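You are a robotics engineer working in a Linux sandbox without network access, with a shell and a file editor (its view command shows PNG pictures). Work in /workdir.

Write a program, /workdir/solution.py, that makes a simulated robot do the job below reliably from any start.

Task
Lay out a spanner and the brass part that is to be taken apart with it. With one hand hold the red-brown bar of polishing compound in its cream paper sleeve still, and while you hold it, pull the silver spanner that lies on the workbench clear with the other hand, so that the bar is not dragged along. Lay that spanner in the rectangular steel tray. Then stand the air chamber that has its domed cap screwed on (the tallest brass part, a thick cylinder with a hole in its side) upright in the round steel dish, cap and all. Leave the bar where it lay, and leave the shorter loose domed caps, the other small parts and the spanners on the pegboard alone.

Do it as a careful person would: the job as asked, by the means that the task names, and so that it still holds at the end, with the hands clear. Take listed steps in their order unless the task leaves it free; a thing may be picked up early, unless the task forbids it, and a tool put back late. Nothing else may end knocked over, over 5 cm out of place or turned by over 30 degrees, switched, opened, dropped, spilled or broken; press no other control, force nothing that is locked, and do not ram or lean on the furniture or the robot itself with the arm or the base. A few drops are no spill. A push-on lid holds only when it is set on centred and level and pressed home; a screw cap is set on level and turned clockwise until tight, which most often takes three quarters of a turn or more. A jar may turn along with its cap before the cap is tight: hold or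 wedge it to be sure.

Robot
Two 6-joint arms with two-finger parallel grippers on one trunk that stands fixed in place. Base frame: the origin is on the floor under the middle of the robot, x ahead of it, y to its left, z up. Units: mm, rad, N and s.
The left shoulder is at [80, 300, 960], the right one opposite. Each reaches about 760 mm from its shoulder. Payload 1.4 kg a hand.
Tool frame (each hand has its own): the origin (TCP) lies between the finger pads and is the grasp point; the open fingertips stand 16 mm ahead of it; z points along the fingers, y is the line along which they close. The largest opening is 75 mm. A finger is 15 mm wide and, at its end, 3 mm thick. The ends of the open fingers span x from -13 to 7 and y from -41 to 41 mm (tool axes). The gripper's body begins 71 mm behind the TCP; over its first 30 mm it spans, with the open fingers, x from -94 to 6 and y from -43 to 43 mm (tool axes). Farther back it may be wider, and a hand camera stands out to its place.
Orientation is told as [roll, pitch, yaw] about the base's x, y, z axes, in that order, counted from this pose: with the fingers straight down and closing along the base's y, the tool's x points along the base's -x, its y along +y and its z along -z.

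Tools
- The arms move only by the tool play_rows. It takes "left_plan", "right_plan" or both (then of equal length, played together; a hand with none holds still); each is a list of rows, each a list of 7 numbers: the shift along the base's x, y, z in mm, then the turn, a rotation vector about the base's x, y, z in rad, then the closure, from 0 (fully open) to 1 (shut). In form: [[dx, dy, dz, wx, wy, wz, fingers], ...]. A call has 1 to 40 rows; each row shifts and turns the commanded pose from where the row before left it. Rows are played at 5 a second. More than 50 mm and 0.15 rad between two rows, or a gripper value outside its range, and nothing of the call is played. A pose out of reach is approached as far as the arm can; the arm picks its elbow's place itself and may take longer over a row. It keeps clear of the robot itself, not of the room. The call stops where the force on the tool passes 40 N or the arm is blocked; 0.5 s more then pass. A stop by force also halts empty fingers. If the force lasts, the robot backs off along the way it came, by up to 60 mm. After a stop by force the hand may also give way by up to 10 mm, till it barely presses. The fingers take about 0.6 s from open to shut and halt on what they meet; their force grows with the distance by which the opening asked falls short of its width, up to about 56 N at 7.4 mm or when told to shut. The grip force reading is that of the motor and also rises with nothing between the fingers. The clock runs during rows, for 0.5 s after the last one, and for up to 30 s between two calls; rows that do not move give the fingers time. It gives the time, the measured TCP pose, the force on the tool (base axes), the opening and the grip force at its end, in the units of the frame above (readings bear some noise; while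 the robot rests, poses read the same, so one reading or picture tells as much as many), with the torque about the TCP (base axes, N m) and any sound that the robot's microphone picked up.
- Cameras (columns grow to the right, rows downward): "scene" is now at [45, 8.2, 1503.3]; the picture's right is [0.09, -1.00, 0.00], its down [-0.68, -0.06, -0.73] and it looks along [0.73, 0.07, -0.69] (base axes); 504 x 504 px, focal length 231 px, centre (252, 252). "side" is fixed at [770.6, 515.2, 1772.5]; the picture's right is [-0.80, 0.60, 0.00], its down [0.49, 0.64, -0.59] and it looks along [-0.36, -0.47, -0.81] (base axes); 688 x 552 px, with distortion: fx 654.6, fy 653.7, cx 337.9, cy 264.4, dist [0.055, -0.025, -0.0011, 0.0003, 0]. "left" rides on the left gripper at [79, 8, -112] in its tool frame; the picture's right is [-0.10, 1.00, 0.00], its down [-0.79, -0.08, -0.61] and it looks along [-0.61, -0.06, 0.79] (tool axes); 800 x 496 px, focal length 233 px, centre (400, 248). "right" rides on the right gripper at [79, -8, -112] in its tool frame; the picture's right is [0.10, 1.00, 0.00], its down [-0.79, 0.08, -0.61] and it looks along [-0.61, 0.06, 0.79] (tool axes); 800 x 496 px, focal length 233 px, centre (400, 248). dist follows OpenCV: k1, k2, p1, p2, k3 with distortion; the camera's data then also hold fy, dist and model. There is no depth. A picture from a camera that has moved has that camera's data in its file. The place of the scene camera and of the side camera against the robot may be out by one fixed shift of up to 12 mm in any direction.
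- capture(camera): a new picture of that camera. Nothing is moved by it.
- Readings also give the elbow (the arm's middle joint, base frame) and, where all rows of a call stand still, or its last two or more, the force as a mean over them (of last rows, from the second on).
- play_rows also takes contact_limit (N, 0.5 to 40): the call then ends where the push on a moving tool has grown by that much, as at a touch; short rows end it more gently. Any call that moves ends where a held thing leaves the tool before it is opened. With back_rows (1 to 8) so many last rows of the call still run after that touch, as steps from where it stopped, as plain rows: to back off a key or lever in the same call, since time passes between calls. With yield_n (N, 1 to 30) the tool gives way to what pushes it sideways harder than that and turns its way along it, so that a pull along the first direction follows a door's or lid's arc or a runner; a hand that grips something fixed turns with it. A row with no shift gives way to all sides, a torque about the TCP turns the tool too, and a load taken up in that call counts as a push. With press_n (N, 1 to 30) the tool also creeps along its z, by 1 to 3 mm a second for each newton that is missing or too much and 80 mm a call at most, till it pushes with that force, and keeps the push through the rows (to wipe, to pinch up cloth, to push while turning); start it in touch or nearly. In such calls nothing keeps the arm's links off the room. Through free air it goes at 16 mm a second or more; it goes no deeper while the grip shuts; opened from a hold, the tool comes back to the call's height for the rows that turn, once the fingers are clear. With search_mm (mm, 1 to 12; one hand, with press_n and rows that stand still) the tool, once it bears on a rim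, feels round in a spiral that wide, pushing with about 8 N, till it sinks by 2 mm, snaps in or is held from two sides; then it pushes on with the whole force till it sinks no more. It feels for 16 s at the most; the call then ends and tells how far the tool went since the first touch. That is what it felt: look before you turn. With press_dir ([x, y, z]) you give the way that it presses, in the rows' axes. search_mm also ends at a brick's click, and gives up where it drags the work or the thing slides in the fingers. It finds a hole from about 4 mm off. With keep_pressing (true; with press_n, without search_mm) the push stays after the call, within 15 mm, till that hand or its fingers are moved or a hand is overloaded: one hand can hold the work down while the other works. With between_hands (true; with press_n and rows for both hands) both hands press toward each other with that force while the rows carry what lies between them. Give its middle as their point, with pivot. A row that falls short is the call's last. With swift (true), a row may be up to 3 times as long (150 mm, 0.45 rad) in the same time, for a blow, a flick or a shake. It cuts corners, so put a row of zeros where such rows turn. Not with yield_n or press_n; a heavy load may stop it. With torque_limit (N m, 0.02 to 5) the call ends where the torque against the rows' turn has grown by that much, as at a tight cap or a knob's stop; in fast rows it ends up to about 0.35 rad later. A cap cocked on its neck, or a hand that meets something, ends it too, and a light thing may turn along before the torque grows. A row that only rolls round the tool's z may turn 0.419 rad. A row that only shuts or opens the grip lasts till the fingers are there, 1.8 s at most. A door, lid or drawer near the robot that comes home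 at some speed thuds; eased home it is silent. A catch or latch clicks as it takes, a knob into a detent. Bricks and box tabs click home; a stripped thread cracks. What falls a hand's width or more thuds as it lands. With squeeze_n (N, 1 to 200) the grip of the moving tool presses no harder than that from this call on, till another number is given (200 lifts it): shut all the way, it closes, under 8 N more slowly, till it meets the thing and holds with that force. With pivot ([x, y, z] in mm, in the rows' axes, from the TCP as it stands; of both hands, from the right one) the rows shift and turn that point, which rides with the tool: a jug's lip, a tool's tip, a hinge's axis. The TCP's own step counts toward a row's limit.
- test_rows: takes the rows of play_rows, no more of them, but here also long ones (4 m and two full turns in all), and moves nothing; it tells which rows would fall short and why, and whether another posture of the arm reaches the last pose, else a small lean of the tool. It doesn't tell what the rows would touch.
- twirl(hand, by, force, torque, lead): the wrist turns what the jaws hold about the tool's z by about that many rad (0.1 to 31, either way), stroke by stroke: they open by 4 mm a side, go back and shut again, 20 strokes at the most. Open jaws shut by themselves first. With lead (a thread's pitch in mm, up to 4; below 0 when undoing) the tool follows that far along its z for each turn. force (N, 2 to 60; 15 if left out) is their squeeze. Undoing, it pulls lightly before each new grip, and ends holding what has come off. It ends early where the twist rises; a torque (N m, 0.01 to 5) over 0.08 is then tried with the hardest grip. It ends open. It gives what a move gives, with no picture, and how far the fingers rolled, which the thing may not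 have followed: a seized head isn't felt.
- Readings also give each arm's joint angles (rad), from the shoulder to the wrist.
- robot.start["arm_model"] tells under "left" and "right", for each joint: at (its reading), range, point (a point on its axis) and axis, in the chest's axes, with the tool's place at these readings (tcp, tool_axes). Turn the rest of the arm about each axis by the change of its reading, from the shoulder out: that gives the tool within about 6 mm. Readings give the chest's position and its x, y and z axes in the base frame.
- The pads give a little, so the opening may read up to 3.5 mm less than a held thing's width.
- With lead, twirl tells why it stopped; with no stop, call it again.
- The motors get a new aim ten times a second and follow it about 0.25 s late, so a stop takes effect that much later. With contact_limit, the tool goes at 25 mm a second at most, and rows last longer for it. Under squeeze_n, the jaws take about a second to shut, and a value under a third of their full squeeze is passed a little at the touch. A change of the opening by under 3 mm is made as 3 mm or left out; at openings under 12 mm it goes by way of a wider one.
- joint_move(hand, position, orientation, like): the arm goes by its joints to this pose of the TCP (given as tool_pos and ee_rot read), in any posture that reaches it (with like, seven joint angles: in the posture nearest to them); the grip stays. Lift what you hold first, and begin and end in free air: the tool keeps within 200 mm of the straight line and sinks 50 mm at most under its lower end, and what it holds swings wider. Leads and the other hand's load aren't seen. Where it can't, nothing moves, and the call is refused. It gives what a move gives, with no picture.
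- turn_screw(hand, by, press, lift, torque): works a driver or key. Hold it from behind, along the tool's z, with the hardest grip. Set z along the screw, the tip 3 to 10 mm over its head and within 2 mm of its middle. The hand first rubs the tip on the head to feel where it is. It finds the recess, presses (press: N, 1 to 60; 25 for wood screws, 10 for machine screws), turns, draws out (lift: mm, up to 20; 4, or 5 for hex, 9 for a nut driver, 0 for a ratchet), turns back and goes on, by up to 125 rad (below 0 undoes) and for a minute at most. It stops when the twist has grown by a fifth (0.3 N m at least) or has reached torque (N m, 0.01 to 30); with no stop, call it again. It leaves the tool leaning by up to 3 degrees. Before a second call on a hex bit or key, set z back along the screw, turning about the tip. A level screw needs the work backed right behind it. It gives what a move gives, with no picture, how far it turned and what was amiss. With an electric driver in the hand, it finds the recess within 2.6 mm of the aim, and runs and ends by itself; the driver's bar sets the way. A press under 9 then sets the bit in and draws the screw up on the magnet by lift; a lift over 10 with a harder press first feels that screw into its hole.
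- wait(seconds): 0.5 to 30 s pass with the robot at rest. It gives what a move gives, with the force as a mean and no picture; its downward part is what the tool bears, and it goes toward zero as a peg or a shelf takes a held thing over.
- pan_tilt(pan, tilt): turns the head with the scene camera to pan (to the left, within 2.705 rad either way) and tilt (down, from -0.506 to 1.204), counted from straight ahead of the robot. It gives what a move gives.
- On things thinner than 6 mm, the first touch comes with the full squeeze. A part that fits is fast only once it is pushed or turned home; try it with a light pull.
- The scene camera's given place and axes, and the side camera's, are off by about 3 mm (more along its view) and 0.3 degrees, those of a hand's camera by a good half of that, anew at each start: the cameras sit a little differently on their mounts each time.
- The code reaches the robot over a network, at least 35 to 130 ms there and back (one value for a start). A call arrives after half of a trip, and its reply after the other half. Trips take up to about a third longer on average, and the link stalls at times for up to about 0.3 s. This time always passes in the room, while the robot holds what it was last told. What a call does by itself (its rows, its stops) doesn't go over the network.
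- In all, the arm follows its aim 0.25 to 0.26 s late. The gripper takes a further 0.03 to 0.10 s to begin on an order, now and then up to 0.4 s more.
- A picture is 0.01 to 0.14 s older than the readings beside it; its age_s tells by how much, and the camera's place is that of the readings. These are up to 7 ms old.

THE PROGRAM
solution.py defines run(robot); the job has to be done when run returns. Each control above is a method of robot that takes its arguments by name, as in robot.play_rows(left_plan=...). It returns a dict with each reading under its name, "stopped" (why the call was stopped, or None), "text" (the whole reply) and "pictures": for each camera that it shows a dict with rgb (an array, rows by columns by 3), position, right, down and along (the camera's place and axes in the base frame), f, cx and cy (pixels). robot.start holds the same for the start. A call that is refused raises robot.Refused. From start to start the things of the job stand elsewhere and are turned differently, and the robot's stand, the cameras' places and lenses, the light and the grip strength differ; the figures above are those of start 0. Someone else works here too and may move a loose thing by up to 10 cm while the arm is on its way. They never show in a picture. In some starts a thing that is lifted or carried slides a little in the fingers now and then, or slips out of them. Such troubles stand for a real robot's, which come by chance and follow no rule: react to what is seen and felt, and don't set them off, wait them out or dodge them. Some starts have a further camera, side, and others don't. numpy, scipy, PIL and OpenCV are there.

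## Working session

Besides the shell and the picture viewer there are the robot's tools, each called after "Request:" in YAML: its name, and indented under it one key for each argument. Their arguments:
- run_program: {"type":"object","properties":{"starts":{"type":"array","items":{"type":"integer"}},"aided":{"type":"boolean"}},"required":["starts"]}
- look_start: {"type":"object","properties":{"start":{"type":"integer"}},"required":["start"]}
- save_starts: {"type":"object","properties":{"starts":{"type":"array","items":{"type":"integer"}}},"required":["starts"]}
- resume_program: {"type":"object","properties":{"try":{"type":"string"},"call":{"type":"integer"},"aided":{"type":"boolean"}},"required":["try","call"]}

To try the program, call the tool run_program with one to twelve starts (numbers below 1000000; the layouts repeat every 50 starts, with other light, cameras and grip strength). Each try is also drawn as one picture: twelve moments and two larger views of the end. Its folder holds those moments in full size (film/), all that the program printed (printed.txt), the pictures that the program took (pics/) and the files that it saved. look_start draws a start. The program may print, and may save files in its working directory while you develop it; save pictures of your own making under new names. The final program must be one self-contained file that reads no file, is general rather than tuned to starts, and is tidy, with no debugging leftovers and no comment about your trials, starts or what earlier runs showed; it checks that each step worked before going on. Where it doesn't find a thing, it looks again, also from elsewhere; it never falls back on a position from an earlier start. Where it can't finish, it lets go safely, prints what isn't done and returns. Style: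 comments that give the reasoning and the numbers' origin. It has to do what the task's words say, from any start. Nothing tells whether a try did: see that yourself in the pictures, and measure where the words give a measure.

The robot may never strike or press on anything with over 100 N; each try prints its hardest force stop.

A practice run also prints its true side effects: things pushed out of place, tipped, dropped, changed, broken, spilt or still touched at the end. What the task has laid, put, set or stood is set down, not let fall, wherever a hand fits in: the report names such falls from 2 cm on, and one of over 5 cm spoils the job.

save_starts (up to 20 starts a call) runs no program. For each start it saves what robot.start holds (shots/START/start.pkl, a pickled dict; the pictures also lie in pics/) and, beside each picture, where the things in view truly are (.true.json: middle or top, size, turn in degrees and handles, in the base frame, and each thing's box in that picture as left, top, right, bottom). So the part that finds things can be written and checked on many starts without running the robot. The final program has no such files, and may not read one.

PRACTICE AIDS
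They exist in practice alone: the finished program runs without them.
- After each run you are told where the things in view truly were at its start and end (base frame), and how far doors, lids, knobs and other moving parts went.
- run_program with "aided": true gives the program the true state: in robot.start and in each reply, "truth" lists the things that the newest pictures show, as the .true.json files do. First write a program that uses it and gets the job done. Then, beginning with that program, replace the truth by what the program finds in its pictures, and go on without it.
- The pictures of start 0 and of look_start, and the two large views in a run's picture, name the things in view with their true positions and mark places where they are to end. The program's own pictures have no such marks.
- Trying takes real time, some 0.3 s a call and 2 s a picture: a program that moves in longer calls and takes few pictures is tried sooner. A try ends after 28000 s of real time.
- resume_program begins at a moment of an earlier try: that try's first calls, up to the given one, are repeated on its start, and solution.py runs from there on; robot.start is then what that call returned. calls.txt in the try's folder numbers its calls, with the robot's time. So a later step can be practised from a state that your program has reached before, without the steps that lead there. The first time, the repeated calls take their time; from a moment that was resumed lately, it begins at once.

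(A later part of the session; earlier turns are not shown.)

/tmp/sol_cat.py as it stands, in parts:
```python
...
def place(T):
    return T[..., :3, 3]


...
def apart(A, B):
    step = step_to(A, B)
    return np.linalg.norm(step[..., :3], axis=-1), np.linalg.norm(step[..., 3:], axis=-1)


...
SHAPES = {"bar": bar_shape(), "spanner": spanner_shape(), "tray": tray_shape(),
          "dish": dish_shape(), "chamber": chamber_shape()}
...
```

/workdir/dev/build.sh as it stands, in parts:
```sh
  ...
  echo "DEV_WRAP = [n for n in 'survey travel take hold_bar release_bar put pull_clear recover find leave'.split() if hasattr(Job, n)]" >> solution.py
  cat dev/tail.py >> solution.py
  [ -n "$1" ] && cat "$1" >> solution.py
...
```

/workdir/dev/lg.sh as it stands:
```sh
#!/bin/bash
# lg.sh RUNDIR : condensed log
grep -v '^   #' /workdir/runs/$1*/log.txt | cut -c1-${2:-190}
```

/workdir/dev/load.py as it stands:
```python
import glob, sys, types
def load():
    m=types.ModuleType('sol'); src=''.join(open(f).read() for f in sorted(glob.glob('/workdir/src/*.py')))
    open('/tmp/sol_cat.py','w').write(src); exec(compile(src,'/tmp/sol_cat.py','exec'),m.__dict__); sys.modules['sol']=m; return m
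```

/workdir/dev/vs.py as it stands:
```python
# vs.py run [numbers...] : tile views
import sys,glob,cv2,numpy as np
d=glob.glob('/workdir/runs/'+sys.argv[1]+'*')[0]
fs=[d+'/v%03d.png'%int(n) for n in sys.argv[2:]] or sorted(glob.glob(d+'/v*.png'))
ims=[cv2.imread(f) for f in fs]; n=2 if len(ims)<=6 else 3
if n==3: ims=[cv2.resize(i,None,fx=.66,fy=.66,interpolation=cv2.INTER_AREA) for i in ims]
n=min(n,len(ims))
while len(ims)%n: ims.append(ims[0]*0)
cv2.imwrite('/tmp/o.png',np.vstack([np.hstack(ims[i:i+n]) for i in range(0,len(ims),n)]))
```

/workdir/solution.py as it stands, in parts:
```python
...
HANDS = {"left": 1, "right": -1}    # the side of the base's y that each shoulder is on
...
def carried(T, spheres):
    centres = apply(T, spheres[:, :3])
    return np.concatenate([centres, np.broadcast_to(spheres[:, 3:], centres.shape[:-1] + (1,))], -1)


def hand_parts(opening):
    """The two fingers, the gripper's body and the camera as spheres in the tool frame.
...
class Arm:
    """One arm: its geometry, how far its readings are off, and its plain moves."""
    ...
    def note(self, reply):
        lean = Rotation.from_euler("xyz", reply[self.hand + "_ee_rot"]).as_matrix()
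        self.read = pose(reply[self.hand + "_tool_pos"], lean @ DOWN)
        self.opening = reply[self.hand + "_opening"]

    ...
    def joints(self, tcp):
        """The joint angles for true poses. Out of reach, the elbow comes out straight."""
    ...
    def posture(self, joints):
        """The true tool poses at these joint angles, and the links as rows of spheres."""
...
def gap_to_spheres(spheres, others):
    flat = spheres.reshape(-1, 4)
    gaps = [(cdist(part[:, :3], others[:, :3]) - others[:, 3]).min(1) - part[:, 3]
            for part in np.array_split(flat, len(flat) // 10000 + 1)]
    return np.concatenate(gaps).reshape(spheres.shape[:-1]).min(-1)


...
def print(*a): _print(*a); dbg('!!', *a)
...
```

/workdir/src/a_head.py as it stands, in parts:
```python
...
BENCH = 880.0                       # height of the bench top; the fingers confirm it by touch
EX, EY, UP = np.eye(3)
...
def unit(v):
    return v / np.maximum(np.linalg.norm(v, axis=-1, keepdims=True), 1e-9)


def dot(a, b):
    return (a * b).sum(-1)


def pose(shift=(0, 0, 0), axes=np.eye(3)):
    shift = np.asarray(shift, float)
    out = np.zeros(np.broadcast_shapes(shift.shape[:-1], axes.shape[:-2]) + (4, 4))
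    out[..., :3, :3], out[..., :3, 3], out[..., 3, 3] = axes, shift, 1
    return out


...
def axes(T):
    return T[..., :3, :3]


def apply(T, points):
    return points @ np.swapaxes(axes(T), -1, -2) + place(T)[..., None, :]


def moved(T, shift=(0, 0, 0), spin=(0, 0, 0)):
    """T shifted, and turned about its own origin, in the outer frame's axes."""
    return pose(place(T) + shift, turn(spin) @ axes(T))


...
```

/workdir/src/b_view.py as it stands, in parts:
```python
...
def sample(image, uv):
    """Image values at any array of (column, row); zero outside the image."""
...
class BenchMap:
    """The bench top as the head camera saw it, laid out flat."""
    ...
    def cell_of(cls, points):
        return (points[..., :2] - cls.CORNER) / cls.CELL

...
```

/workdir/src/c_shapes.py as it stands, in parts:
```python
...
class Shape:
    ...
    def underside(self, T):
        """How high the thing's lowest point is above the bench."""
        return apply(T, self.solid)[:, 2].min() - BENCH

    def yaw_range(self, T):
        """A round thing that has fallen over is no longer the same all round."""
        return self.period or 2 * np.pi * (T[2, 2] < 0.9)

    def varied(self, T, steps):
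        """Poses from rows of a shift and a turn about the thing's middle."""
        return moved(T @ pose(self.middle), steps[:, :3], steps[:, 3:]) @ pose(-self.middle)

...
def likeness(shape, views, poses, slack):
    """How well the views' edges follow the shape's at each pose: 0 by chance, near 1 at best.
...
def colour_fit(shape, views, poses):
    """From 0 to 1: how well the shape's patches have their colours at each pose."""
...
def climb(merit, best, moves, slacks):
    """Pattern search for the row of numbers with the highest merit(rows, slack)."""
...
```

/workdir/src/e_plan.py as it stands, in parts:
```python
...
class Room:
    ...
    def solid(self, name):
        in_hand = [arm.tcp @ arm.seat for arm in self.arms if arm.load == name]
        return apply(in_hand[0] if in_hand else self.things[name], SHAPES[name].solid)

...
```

```bash
cd /workdir/dev; export OMP_NUM_THREADS=1 OPENBLAS_NUM_THREADS=1; cat t_self.py | head -40; cat > t_self2.py <<'E'
from data import *
C=pickle.load(open('/workdir/runs/016_start16/calls.pkl','rb'))
class R: start=C[0][2]
arms=[Arm(R,h) for h in HANDS]
def parts(a):
    tcp,links=a.posture(a.joints(a.tcp)); return dict(zip('f1 f2 body cam upper fore wrist'.split(),[carried(tcp,p) for p in hand_parts(a.opening)]+links))
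for n in (94,100,101,102):
    for a in arms: a.note(C[n][2])
    A,B=parts(arms[0]),parts(arms[1])
    g=sorted((round(float(gap_to_spheres(A[i],B[j]))),i,j) for i in A for j in B)
    print(n,g[:5])
for a in arms: print(a.hand,a.read, C[n][2][a.hand+'_joint angles'])
E
python t_self2.py; tail -40 ../runs/015_start58/solution.py
```

```text
from data import *
import re,collections
start,out=pickle.load(open('/workdir/runs/015_start58/probe.pkl','rb'))
class Rb: pass
Rb.start=start; L,R=Job(Rb).arms; names='f1 f2 body cam upper fore wrist'.split()
def parts(a,T): return [carried(T,p) for p in hand_parts(a.opening)]+a.posture(a.joints(T))[1]
PL=parts(L,L.read); print(L.joints(L.read),start['left_joint angles'])
def gaps(T): return np.array([[gap_to_spheres(p,q) for q in PL] for p in parts(R,T)])
B=collections.defaultdict(list); F=collections.defaultdict(list); rows=[]
for g,r in out:
    m=re.search(r'other arm; short by ([\d.]+) mm',r['text'])
    if m:
        T=between(R.read,g,1-float(m[1])/apart(R.read,g)[0]); G=gaps(T); i,j=np.unravel_index(G.argmin(),G.shape); B[names[i],names[j]].append(int(G.min())); rows.append((1,T))
    elif 'every' in r['text']:
        G=gaps(g); i,j=np.unravel_index(G.argmin(),G.shape); F[names[i],names[j]].append(int(G.min())); rows.append((0,g))
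    else: print(r['text'][:100])
for k in B: print('stop',k,sorted(B[k])[::max(1,len(B[k])//14)],max(B[k]),len(B[k]))
for k in F: print('free',k,sorted(F[k])[:14],len(F[k]))
pickle.dump(rows,open('/tmp/self.pkl','wb'))
T=pose((403.2,-63.6,920),axes(pose(axes=leaning(81,24))))
G=gaps(T); i,j=np.unravel_index(G.argmin(),G.shape); print(names[i],names[j],G.min())
94 [(54, 'f1', 'cam'), (63, 'f1', 'wrist'), (68, 'body', 'wrist'), (69, 'f1', 'body'), (74, 'body', 'body')]
100 [(12, 'f1', 'cam'), (17, 'body', 'wrist'), (22, 'body', 'body'), (25, 'body', 'fore'), (30, 'f2', 'cam')]
101 [(12, 'body', 'fore'), (14, 'body', 'wrist'), (17, 'f1', 'cam'), (18, 'body', 'body'), (24, 'f1', 'fore')]
102 [(12, 'body', 'fore'), (14, 'body', 'wrist'), (17, 'f1', 'cam'), (18, 'body', 'body'), (25, 'f1', 'fore')]
left [[  0.1    0.99  -0.06 450.5 ]
 [  0.75  -0.12  -0.65   3.7 ]
 [ -0.65   0.02  -0.76 931.2 ]
 [  0.     0.     0.     1.  ]] [0.51, 0.639, 0.0, 1.236, 0.93, 0.932, -1.073]
right [[ -0.66  -0.38   0.65 623.1 ]
 [ -0.14   0.91   0.39  21.7 ]
 [ -0.74   0.16  -0.65 900.  ]
 [  0.     0.     0.     1.  ]] [0.499, 1.004, 0.0, 0.859, 0.419, 1.545, 0.192]
    def leave(self):
        """Let go of whatever is still held, once something bears it, and get the hands clear."""
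        for arm in self.arms:
            with suppress(Setback):
                if arm.load:
                    arm.descend(moved(arm.tcp, -300 * UP), UP, 0)
            with suppress(Setback):
                if arm.load or place(arm.tcp)[2] < BENCH + 110:
                    self.let_go(arm, arm.load or "bar")
            with suppress(Setback):
                self.travel(arm, self.lookout(arm))


def run(robot):
    job = Job(robot)
    try:
        job.survey()
        job.bring_home("spanner")
        with suppress(Setback):
            job.find([])
        job.bring_home("chamber")
        print("Done: the spanner lies in the tray and the chamber stands in the dish.")
    except (Setback, GiveUp, robot.Refused) as reason:
        job.leave()
        undone = [f"the {name} is not in the {home}"
                  for name, home in HOMES.items() if not job.is_home(name)]
        print(f"Not done, as {reason}: {' and '.join(undone)}.")

import pickle
def run(robot):
    job = Job(robot); L, R = job.arms; rng = np.random.default_rng(1); out = []
    for i in range(260):
        while True:
            goal = pose((rng.uniform(330, 640), rng.uniform(-120, 150), rng.uniform(885, 980)), leaning(rng.uniform(-30, 130), rng.uniform(-10, 50), rng.uniform(-10, 10)))
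            path = between(R.read, goal, np.linspace(0, 1, 30)); J = R.joints(path)
            if R.leeway(J).min() > .03 and -25 < job.room.gap_to_arm(R.spheres(J[-1], R.opening), L) + 10 < 50: break
        r = robot.test_rows(right_plan=[list(step_to(R.read, goal)) + [1 - R.opening / 75]])
        out.append((goal, r))
    pickle.dump((robot.start, out), open('probe.pkl', 'wb'))
    for g, r in out[:4]: print(r['text'][:400], list(r))
```

```bash
cd /workdir; dev/lg.sh 016_start59 200 | sed -n '/pull_clear/,/take left chamber/p' | grep -v 'found [bdc]\|MISSING [bdc]\|travel right . 430' | head -70
```

```text
  95s pull_clear right
 112s put right
  view #44 r m0.46 [-3.8 -9.5  0.3] [ 0.5  0.2 -1.7] load spanner [ 470.6 -285.4  922.3] y-156 t1 sc 0.49 slip [ 0.2  2.5 -0.2] 0 true [ 465. -281.  925.] y-158 t1
 117s travel right [ 439.2 -435.2  950. ]
  view #46 r m0.76 [ 4.  -1.2  1.2] [-0.3 -2.4 -1.6] load spanner [ 452.3 -444.1  946.9] y89 t5 sc 0.58 slip [-2.1  2.2 -1.9] -2 true [ 447. -435.  948.] y89 t3
  look tray [ 442.8 -453.4  880. ] y121 t0 edge 0.75 col 0.86 free 0.62 true [ 438. -449.  891.] y121 t0
  descended to +30.1 (until 30), off line 0.5
  view #53 r m0.71 [ 7.1 -2.  -0.9] [-0.5 -2.4 -2.3] load spanner [ 445.7 -453.1  910.2] y91 t2 sc 0.55 slip [-0.2  2.1 -0.9] 0 true [ 437. -444.  916.] y91 t2
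  look tray [ 445.6 -453.7  880. ] y119 t0 edge 0.68 col 1.00 free 0.69 true [ 438. -449.  891.] y121 t0
  descended to +5.9 (until -15), off line 6.8
  view #63 r m0.57 [ 7.5 -0.7 -1.2] [ 0.6 -3.1 -2.4] load spanner [ 449.9 -460.   888.9] y88 t6 sc 0.44 slip [-0.3  2.2  0.9] 8 true [ 441. -449.  897.] y89 t7
!! Trying again: the spanner has not come to rest.
 166s recover spanner the spanner has not 
 173s find ['spanner', 'tray']
  view #68 r m0.78 [5.5 1.  1.1] [-0.3 -2.2 -1.5] load spanner [ 449.  -457.6  939.2] y89 t6 sc 0.45 slip [0.1 1.8 0.7] 7 true [ 443. -448.  943.] y90 t6
  found tray [ 442.6 -454.7  880. ] y121 t0 edge 0.61 score 0.49 true [ 437. -449.  891.] y121 t0
 181s put right
  view #69 r m0.78 [5.1 1.1 1.5] [-0.2 -2.1 -1.4] load spanner [ 448.7 -457.4  939.7] y89 t6 sc 0.45 slip [0.2 1.8 0.6] 7 true [ 443. -448.  943.] y90 t6
 185s travel right [ 423.3 -446.   948.1]
  view #71 r m0.79 [-3.7 -3.3  0.4] [ 1.  -0.3 -2. ] load spanner [ 434.3 -461.2  933.8] y151 t3 sc 0.45 slip [-1.2  3.8  2.5] 7 true [ 424. -454.  937.] y151 t4
  look tray [ 440.5 -455.2  880. ] y120 t0 edge 0.67 col 0.71 free 0.71 true [ 437. -449.  891.] y121 t0
  descended to +28.1 (until 30), off line 1.3
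  view #75 r m0.65 [-4.  -3.5  0.8] [ 1.  -0.4 -2.3] load spanner [ 442.7 -457.2  912.9] y149 t1 sc 0.44 slip [-4.4  3.3  5.4] 6 true [ 429. -448.  916.] y150 t2
  look tray [ 441.2 -454.9  880. ] y120 t0 edge 0.63 col 0.67 free 0.62 true [ 437. -449.  891.] y121 t0
  descended to -1.2 (until -15), off line 3.2
  view #86 r m0.62 [-3.3 -0.1  1.1] [ 0.9 -1.1 -2.8] load spanner [ 445.  -453.2  884. ] y150 t2 sc 0.00 slip [-4.4  3.3  5.4] 6 true [ 432. -447.  888.] y151 t1
  view #91 r m0.75 [-4.2 -4.3 -0. ] [ 1.  -0.7 -2.2]
  look spanner [ 518.7 -535.3  892.4] y167 t14 edge 0.67 col 0.02 free 0.76 true [ 431. -447.  888.] y151 t1
!! Trying again: the spanner has moved.
 239s recover spanner the spanner has move
 244s find ['spanner', 'tray']
  view #96 r m0.79 [-3.8 -7.3  5. ] [ 0.1 -0.4 -2.4]
  found spanner [ 424.5 -441.4  906.4] y149 t4 edge 0.46 score 0.46 true [ 431. -447.  888.] y151 t1
  found tray [ 434.  -452.1  880. ] y121 t0 edge 0.63 score 0.61 true [ 431. -446.  891.] y122 t0
 262s take right spanner 2038
  grip u-0 z17 yaw180 tilt0 pitch16
 270s travel right [ 415.  -435.7  978.7]
  view #99 r m0.85 [-1.9 -4.2  4. ] [-0.4 -0.5 -1.9]
  look spanner [ 426.  -447.1  904.7] y150 t8 edge 0.56 col 1.00 free 1.00 true [ 431. -447.  888.] y151 t1
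  descended to +22.4 (until 24), off line 1.2
  view #103 r m0.84 [-1.3 -4.4  3.8] [-0.8 -0.4 -1.9]
  look spanner [ 426.9 -449.4  901.1] y151 t7 edge 0.53 col 0.63 free 1.00 true [ 431. -447.  888.] y151 t1
  descended to +0.1 (until 0), off line 0.9
!! Trying again: the fingers missed the spanner.
 291s recover spanner the fingers missed t
 296s find ['spanner', 'tray']
  view #111 r m0.79 [-3.6 -7.6  4.5] [ 0.1 -0.3 -2.5]
  found spanner [ 426.  -442.8  903.6] y149 t4 edge 0.47 score 0.47 true [ 431. -447.  888.] y151 t1
  found tray [ 434.4 -452.4  880. ] y122 t0 edge 0.64 score 0.62 true [ 431. -446.  891.] y122 t0
 307s take right spanner 2038
  grip u-0 z17 yaw180 tilt0 pitch16
 315s travel right [ 416.4 -437.2  975.9]
  view #114 r m0.86 [-2.3 -4.3  3.8] [-0.4 -0.5 -1.9]
  look spanner [ 427.6 -448.4  902.4] y150 t7 edge 0.54 col 1.00 free 1.00 true [ 431. -447.  888.] y151 t1
  descended to +20.1 (until 24), off line 1.2
  view #119 r m0.84 [-1.4 -4.4  3.7] [-0.8 -0.4 -1.9]
  look spanner [ 428.2 -449.7  896.9] y151 t5 edge 0.54 col 0.49 free 1.00 true [ 431. -447.  888.] y151 t1
  descended to +1.3 (until 0), off line 2.6
!! Trying again: the fingers missed the spanner.
 343s recover spanner the fingers missed t
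 349s find ['spanner', 'tray']
  view #132 r m0.79 [-3.7 -7.3  4.5] [ 0.1 -0.3 -2.4]
  found spanner [ 428.3 -445.1  899.9] y150 t3 edge 0.47 score 0.47 true [ 431. -447.  888.] y151 t1
  found tray [ 433.9 -452.1  880. ] y122 t0 edge 0.62 score 0.59 true [ 431. -446.  891.] y122 t0
 362s take right spanner 1552
  grip u-15 z17 yaw180 tilt0 pitch32
 370s travel right [ 422.6 -441.9  970.1]
  view #135 r m0.82 [-2.8 -3.3  2.3] [ 0.3 -0.5 -2. ]
  look spanner [ 428.3 -449.1  896.6] y150 t5 edge 0.58 col 0.82 free 1.00 true [ 431. -447.  888.] y151 t1
  descended to +23.3 (until 24), off line 1.5
```

```bash
cd /workdir/dev; export OMP_NUM_THREADS=1 OPENBLAS_NUM_THREADS=1; (python replay.py 016_start59 016_start52 > /dev/null 2>&1 &); python vs.py 016_start59 63 91 96 99; cat > t_look3.py <<'E'
from data import *
L=pickle.load(open('/tmp/l1.pkl','rb'))+pickle.load(open('/tmp/l2.pkl','rb'))
def same(name,A,B):
    s,a=apart(A,B); return s<20 and (a<.2 or not SHAPES[name].period)
for w in (0,0.5,1,2):
  for k in (1.1,1.2,1.3):
    m=lambda s:s[1]+w*s[2]; fa=[]; miss=[]
    for r in L:
        rv=[s for s in r['rv'] if abs(place(s[0])-place(r['B'])).max()<120]
        best=max(rv,key=m); f=best if m(best)>k*m(r['f']) else r['f']
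        alarm=f[1]<.22 or not same(r['name'],f[0],r['before'])
        if r['k']==0 and alarm: fa.append(r['name'])
        if r['k'] and not alarm and not same(r['name'],f[0],r['t'][0]): miss.append(r['name'])
    print(w,k,'FA',fa,'miss',miss)
E
python t_look3.py
```

```text
0 1.1 FA ['chamber', 'spanner', 'bar', 'spanner'] miss ['spanner', 'spanner']
0 1.2 FA ['chamber', 'bar', 'spanner'] miss ['spanner', 'spanner', 'bar', 'bar', 'spanner']
0 1.3 FA ['chamber', 'bar', 'spanner'] miss ['spanner', 'spanner', 'bar', 'tray', 'bar', 'spanner']
0.5 1.1 FA ['chamber', 'spanner', 'bar', 'spanner'] miss ['spanner']
0.5 1.2 FA ['chamber', 'bar', 'spanner'] miss ['tray', 'spanner']
0.5 1.3 FA ['chamber', 'bar', 'spanner'] miss ['spanner', 'bar', 'tray', 'spanner']
1 1.1 FA ['chamber', 'spanner', 'bar', 'spanner', 'tray'] miss ['spanner']
1 1.2 FA ['chamber', 'bar', 'spanner', 'tray'] miss ['tray', 'spanner']
1 1.3 FA ['chamber', 'bar', 'spanner', 'tray'] miss ['tray', 'spanner']
2 1.1 FA ['chamber', 'bar', 'spanner', 'bar', 'spanner', 'tray'] miss ['tray', 'spanner']
2 1.2 FA ['chamber', 'bar', 'bar', 'spanner', 'tray'] miss ['tray', 'spanner']
2 1.3 FA ['chamber', 'bar', 'spanner', 'tray'] miss ['tray', 'spanner']
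```

View /tmp/o.png

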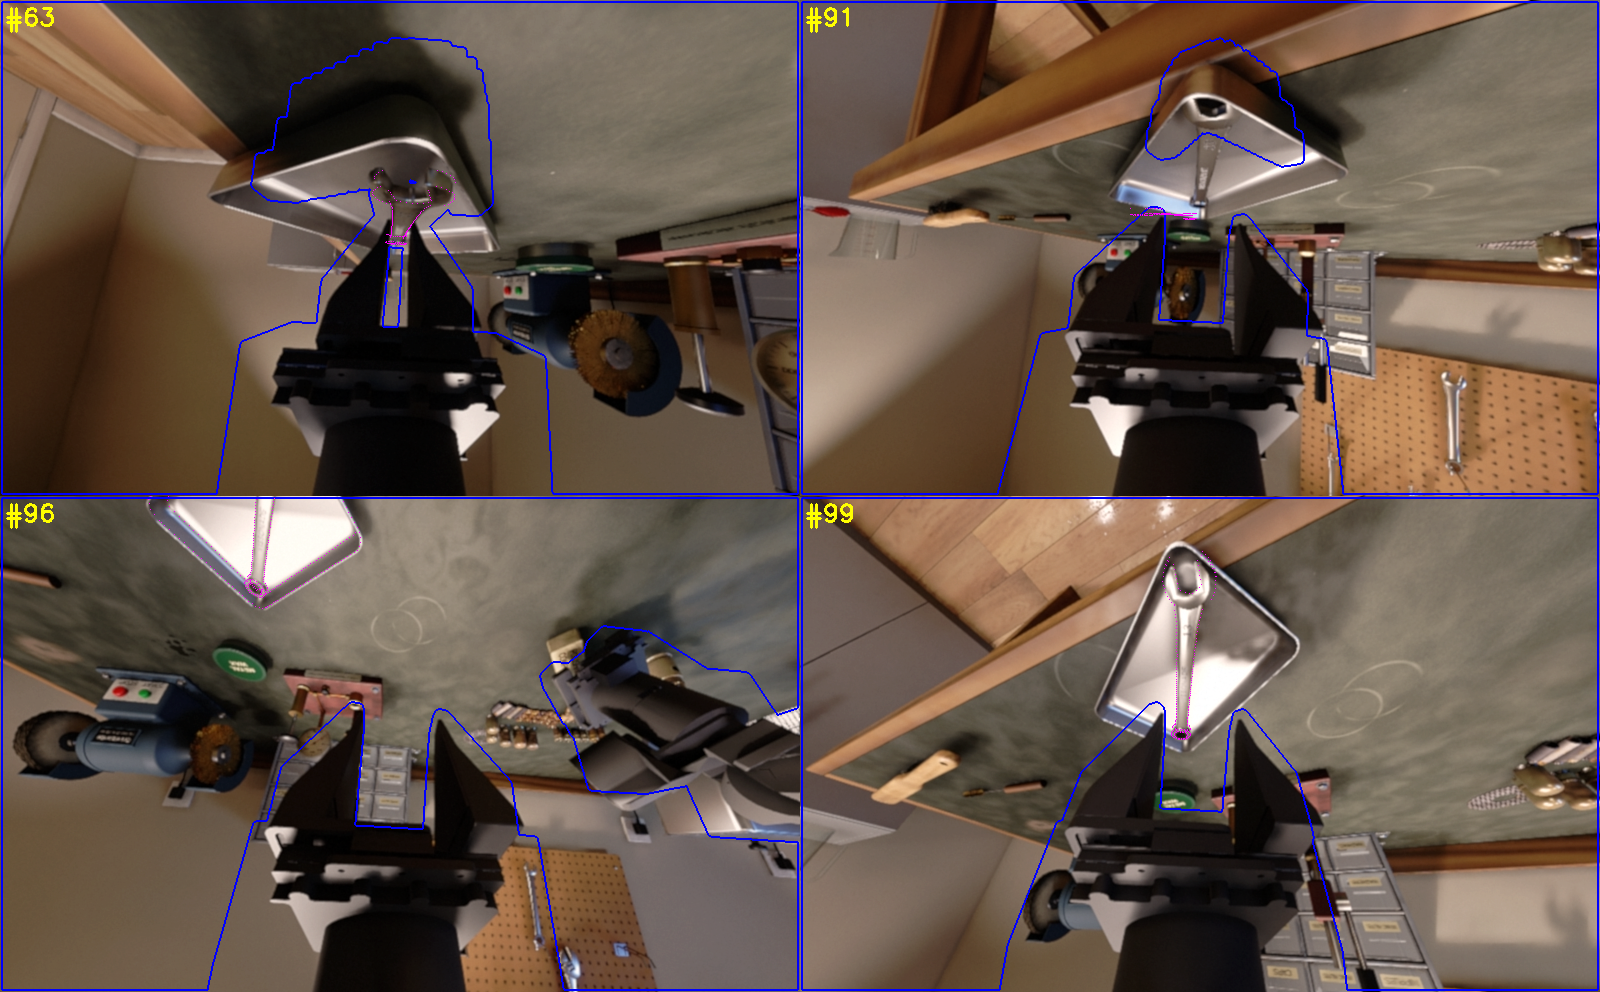

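```bash
cd /workdir; sed -n '/view #53/,/view #63/p' runs/016_start59/log.txt | cut -c1-150; grep -h "until -15" runs/01[2346]*/log.txt | awk '{print $3, $NF}' | tr '\n' ';'
```

```text
  view #53 r m0.71 [ 7.1 -2.  -0.9] [-0.5 -2.4 -2.3] load spanner [ 445.7 -453.1  910.2] y91 t2 sc 0.55 slip [-0.2  2.1 -0.9] 0 true [ 437. -444.  916
  look tray [ 445.6 -453.7  880. ] y119 t0 edge 0.68 col 1.00 free 0.69 true [ 438. -449.  891.] y121 t0
   #54 r n2 d[ 0.5 -0.1  0. ] -> [ 435.4 -432.6  924.7] F[-4.4 -1.4 -1.7] op12.7 g38  
   #55 r n2 d[ 1.5 -0.4  0. ] -> [ 437.2 -433.4  924.9] F[-3.1 -1.5 -1.8] op12.7 g38  
   #56 r n3 d[  0.1   0.3 -12.3] -> [ 438.8 -433.1  915.5] F[-0.3 -0.2  0.7] op12.7 g38  
   #57 r n2 d[-1.5 -0.  -7.6] -> [ 438.7 -433.2  910.9] F[-2.3  0.   0.6] op12.7 g38  
   #58 r n2 d[-1.4  0.1 -5.3] -> [ 438.5 -433.3  908.3] F[-0.6 -0.8  3.1] op12.7 g38  
   #59 r n2 d[-1.2  0.2 -5. ] -> [ 438.5 -433.4  908. ] F[-0.7  0.2  4.3] op12.7 g38  
   #60 r n2 d[ 0.  0. -5.] -> [ 439.3 -435.6  907.4] F[-0.6  0.4  5.4] op12.7 g38  
   #61 r n2 d[ 0.  0. -5.] -> [ 440.2 -437.5  907. ] F[0.1 1.3 6.7] op12.7 g38  
   #62 r n2 d[ 0.  0. -5.] -> [ 440.5 -439.1  906.1] F[-1.   2.   8.9] op12.7 g38  
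  descended to +5.9 (until -15), off line 6.8
  view #63 r m0.57 [ 7.5 -0.7 -1.2] [ 0.6 -3.1 -2.4] load spanner [ 449.9 -460.   888.9] y88 t6 sc 0.44 slip [-0.3  2.2  0.9] 8 true [ 441. -449.  897
+1.1 4.5;+4.8 1.9;+0.7 0.4;+3.5 0.7;-0.7 3.6;+12.0 9.6;+0.6 4.5;-1.2 0.3;+3.8 0.5;+4.8 0.2;-10.2 4.1;-5.0 0.3;+1.3 2.1;-1.3 2.0;-0.7 3.0;+1.3 3.3;+2.2 2.1;+1.3 3.2;-0.9 1.0;-1.8 1.7;-1.7 2.1;-3.1 1.9;+1.0 3.5;+1.4 0.4;+0.7 4.3;+0.0 1.0;+2.4 5.1;+2.0 1.1;-0.3 0.9;+3.4 2.8;+1.7 0.3;+0.2 6.5;-1.4 0.9;+1.3 2.9;-2.3 1.5;-0.1 2.5;+5.9 6.8;-1.2 3.2;+5.4 0.6;+1.1 0.8;
```

```bash
cd /workdir; cat > dev/ed.py <<'E'
def sub(p,a,b):
    p={'a':'src/a_head.py','b':'src/b_view.py','c':'src/c_shapes.py','d':'src/d_arm.py','e':'src/e_plan.py','f':'src/f_job.py','t':'dev/tail.py'}[p]
    p='/workdir/'+p; s=open(p).read(); assert s.count(a)==1,(p,a,s.count(a)); open(p,'w').write(s.replace(a,b))
E
cd dev; python - <<'E'
from ed import sub
sub('a','from contextlib import suppress\n','from contextlib import suppress\nfrom copy import copy\n')
sub('b','''    CORNER = np.array([260.0, -760.0])  # the map covers all that the arms can reach
''','''    CORNER = np.array([260.0, -760.0])  # the map covers all that the arms can reach
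    ROWS, COLUMNS = 760, 350
''')
sub('b','np.meshgrid(np.arange(350) * self.CELL, np.arange(760) * self.CELL)','np.meshgrid(np.arange(self.COLUMNS) * self.CELL, np.arange(self.ROWS) * self.CELL)')
sub('b','''    def bare_in(self, view):''','''    @classmethod
    def outline_of(cls, points):
        return cv2.convexHull(cls.cell_of(points).round().astype(np.int32))

    def bare_in(self, view):''')
sub('b','hull = cv2.convexHull(self.cell_of(points).astype(np.int32))','hull = self.outline_of(points)')
sub('c','''        self.lengthwise = EX if period else UP
''','''        self.lengthwise = EX if period else UP
        self.relief = None
''')
sub('c','''        """Poses from rows of a shift and a turn about the thing's middle."""
        return moved(T @ pose(self.middle), steps[:, :3], steps[:, 3:]) @ pose(-self.middle)
''','''        """Poses from rows of a shift in x and y and a turn about the thing's middle."""
        middles = moved(T @ pose(self.middle), steps * (1, 1, 0), steps * UP)
        if self.relief is not None:
            middles = np.concatenate([self.settled(part) for part in in_parts(middles, 2000)])
        return middles @ pose(-self.middle)

    def lying_on(self, relief):
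        """The same shape, whose varied poses come to rest on a bench map of heights."""
        shape = copy(self)
        shape.relief = relief
        return shape

    def settled(self, middles):
        """One picture barely tells height from distance, so the height is reckoned instead: the
        thing sinks and tips lengthwise until its middle is as low as the relief allows."""
        points = apply(middles, self.solid[::2] - self.middle)
        heading = unit(axes(middles) @ self.lengthwise * (1, 1, 0))
        along = dot(points - place(middles)[:, None], heading[:, None])
        lack = sample(self.relief, BenchMap.cell_of(points)) + BENCH - points[..., 2]
        slopes = np.arange(-16, 17) * 0.02
        rises = np.array([(lack - slope * along).max(1) for slope in slopes])
        return moved(middles, np.outer(rises.min(0), UP),
                     np.cross(heading, UP) * slopes[rises.argmin(0), None])
''')
sub('a','''def combinations(*values):''','''def in_parts(rows, size):
    """Long stacks are worked off in parts, to spare memory."""
    return np.array_split(rows, len(rows) // size + 1)


def combinations(*values):''')
sub('e','for part in np.array_split(flat, len(flat) // 10000 + 1)]','for part in in_parts(flat, 10000)]')
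sub('c','''    # A turn of 1/60 rad moves a thing's outline by about 1 mm.
    moves = [np.r_[EX, 0, 0, 0], np.r_[EY, 0, 0, 0]]
    if shape.yaw_range(start):
        moves.append(np.r_[0, 0, 0, UP / 60])
        if shape.underside(start) > 2:
            # What lies off the bench may be at any height, and have one end up on a rim.
            crosswise = unit(np.cross(UP, axes(start) @ shape.lengthwise))
            moves += [np.r_[UP, 0, 0, 0], np.r_[0, 0, 0, crosswise / 60]]

    def merit(steps, slack):
        return (likeness(shape, views, shape.varied(start, steps), slack)
                - doubt * np.linalg.norm(steps[:, :3], axis=1))

    best = shape.varied(start, climb(merit, np.zeros(6), moves, (4, 2, 1, 0.5, 0.25))[None])
''','''    def merit(steps, slack):
        return (likeness(shape, views, shape.varied(start, steps), slack)
                - doubt * np.linalg.norm(steps[:, :2], axis=1))

    # A turn of 1/60 rad moves a thing's outline by about 1 mm.
    moves = [EX, EY, UP / 60] if shape.yaw_range(start) else [EX, EY]
    best = shape.varied(start, climb(merit, np.zeros(3), moves, (4, 2, 1, 0.5, 0.25))[None])
''')
sub('c','''    shifts = np.column_stack([x, y, np.zeros((len(x), 4))])
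''','''    shifts = np.column_stack([x, y, 0 * x])
''')
sub('c','''    poses = np.concatenate([shape.varied(about_there, shifts + np.r_[0, 0, 0, yaw * UP])
                            for yaw in yaws])
    tint = np.concatenate([colour_fit(shape, [view], part)
                           for part in np.array_split(poses, len(poses) // 5000 + 1)])
''','''    poses = np.concatenate([shape.varied(about_there, shifts + yaw * UP) for yaw in yaws])
    tint = np.concatenate([colour_fit(shape, [view], part) for part in in_parts(poses, 5000)])
''')
sub('c','''else [0], np.r_[0, 0, 0, UP])''','''else [0], UP)''')
E
grep -n "underside\|on_bench" ../src/*.py
```

```text
../src/c_shapes.py:59:    def underside(self, T):
../src/c_shapes.py:239:    on_bench = shape.underside(poses[0]) < 2
../src/c_shapes.py:240:    patches = [patch for patch in shape.patches if on_bench or patch[1] is not GROUND]
../src/f_job.py:240:        feel = name == "spanner" and SHAPES[name].underside(self.things[name]) < 8
../src/f_job.py:285:        arm.withdraw(UP, GRIPS[arm.load].lift - SHAPES[arm.load].underside(arm.tcp @ arm.seat))
```

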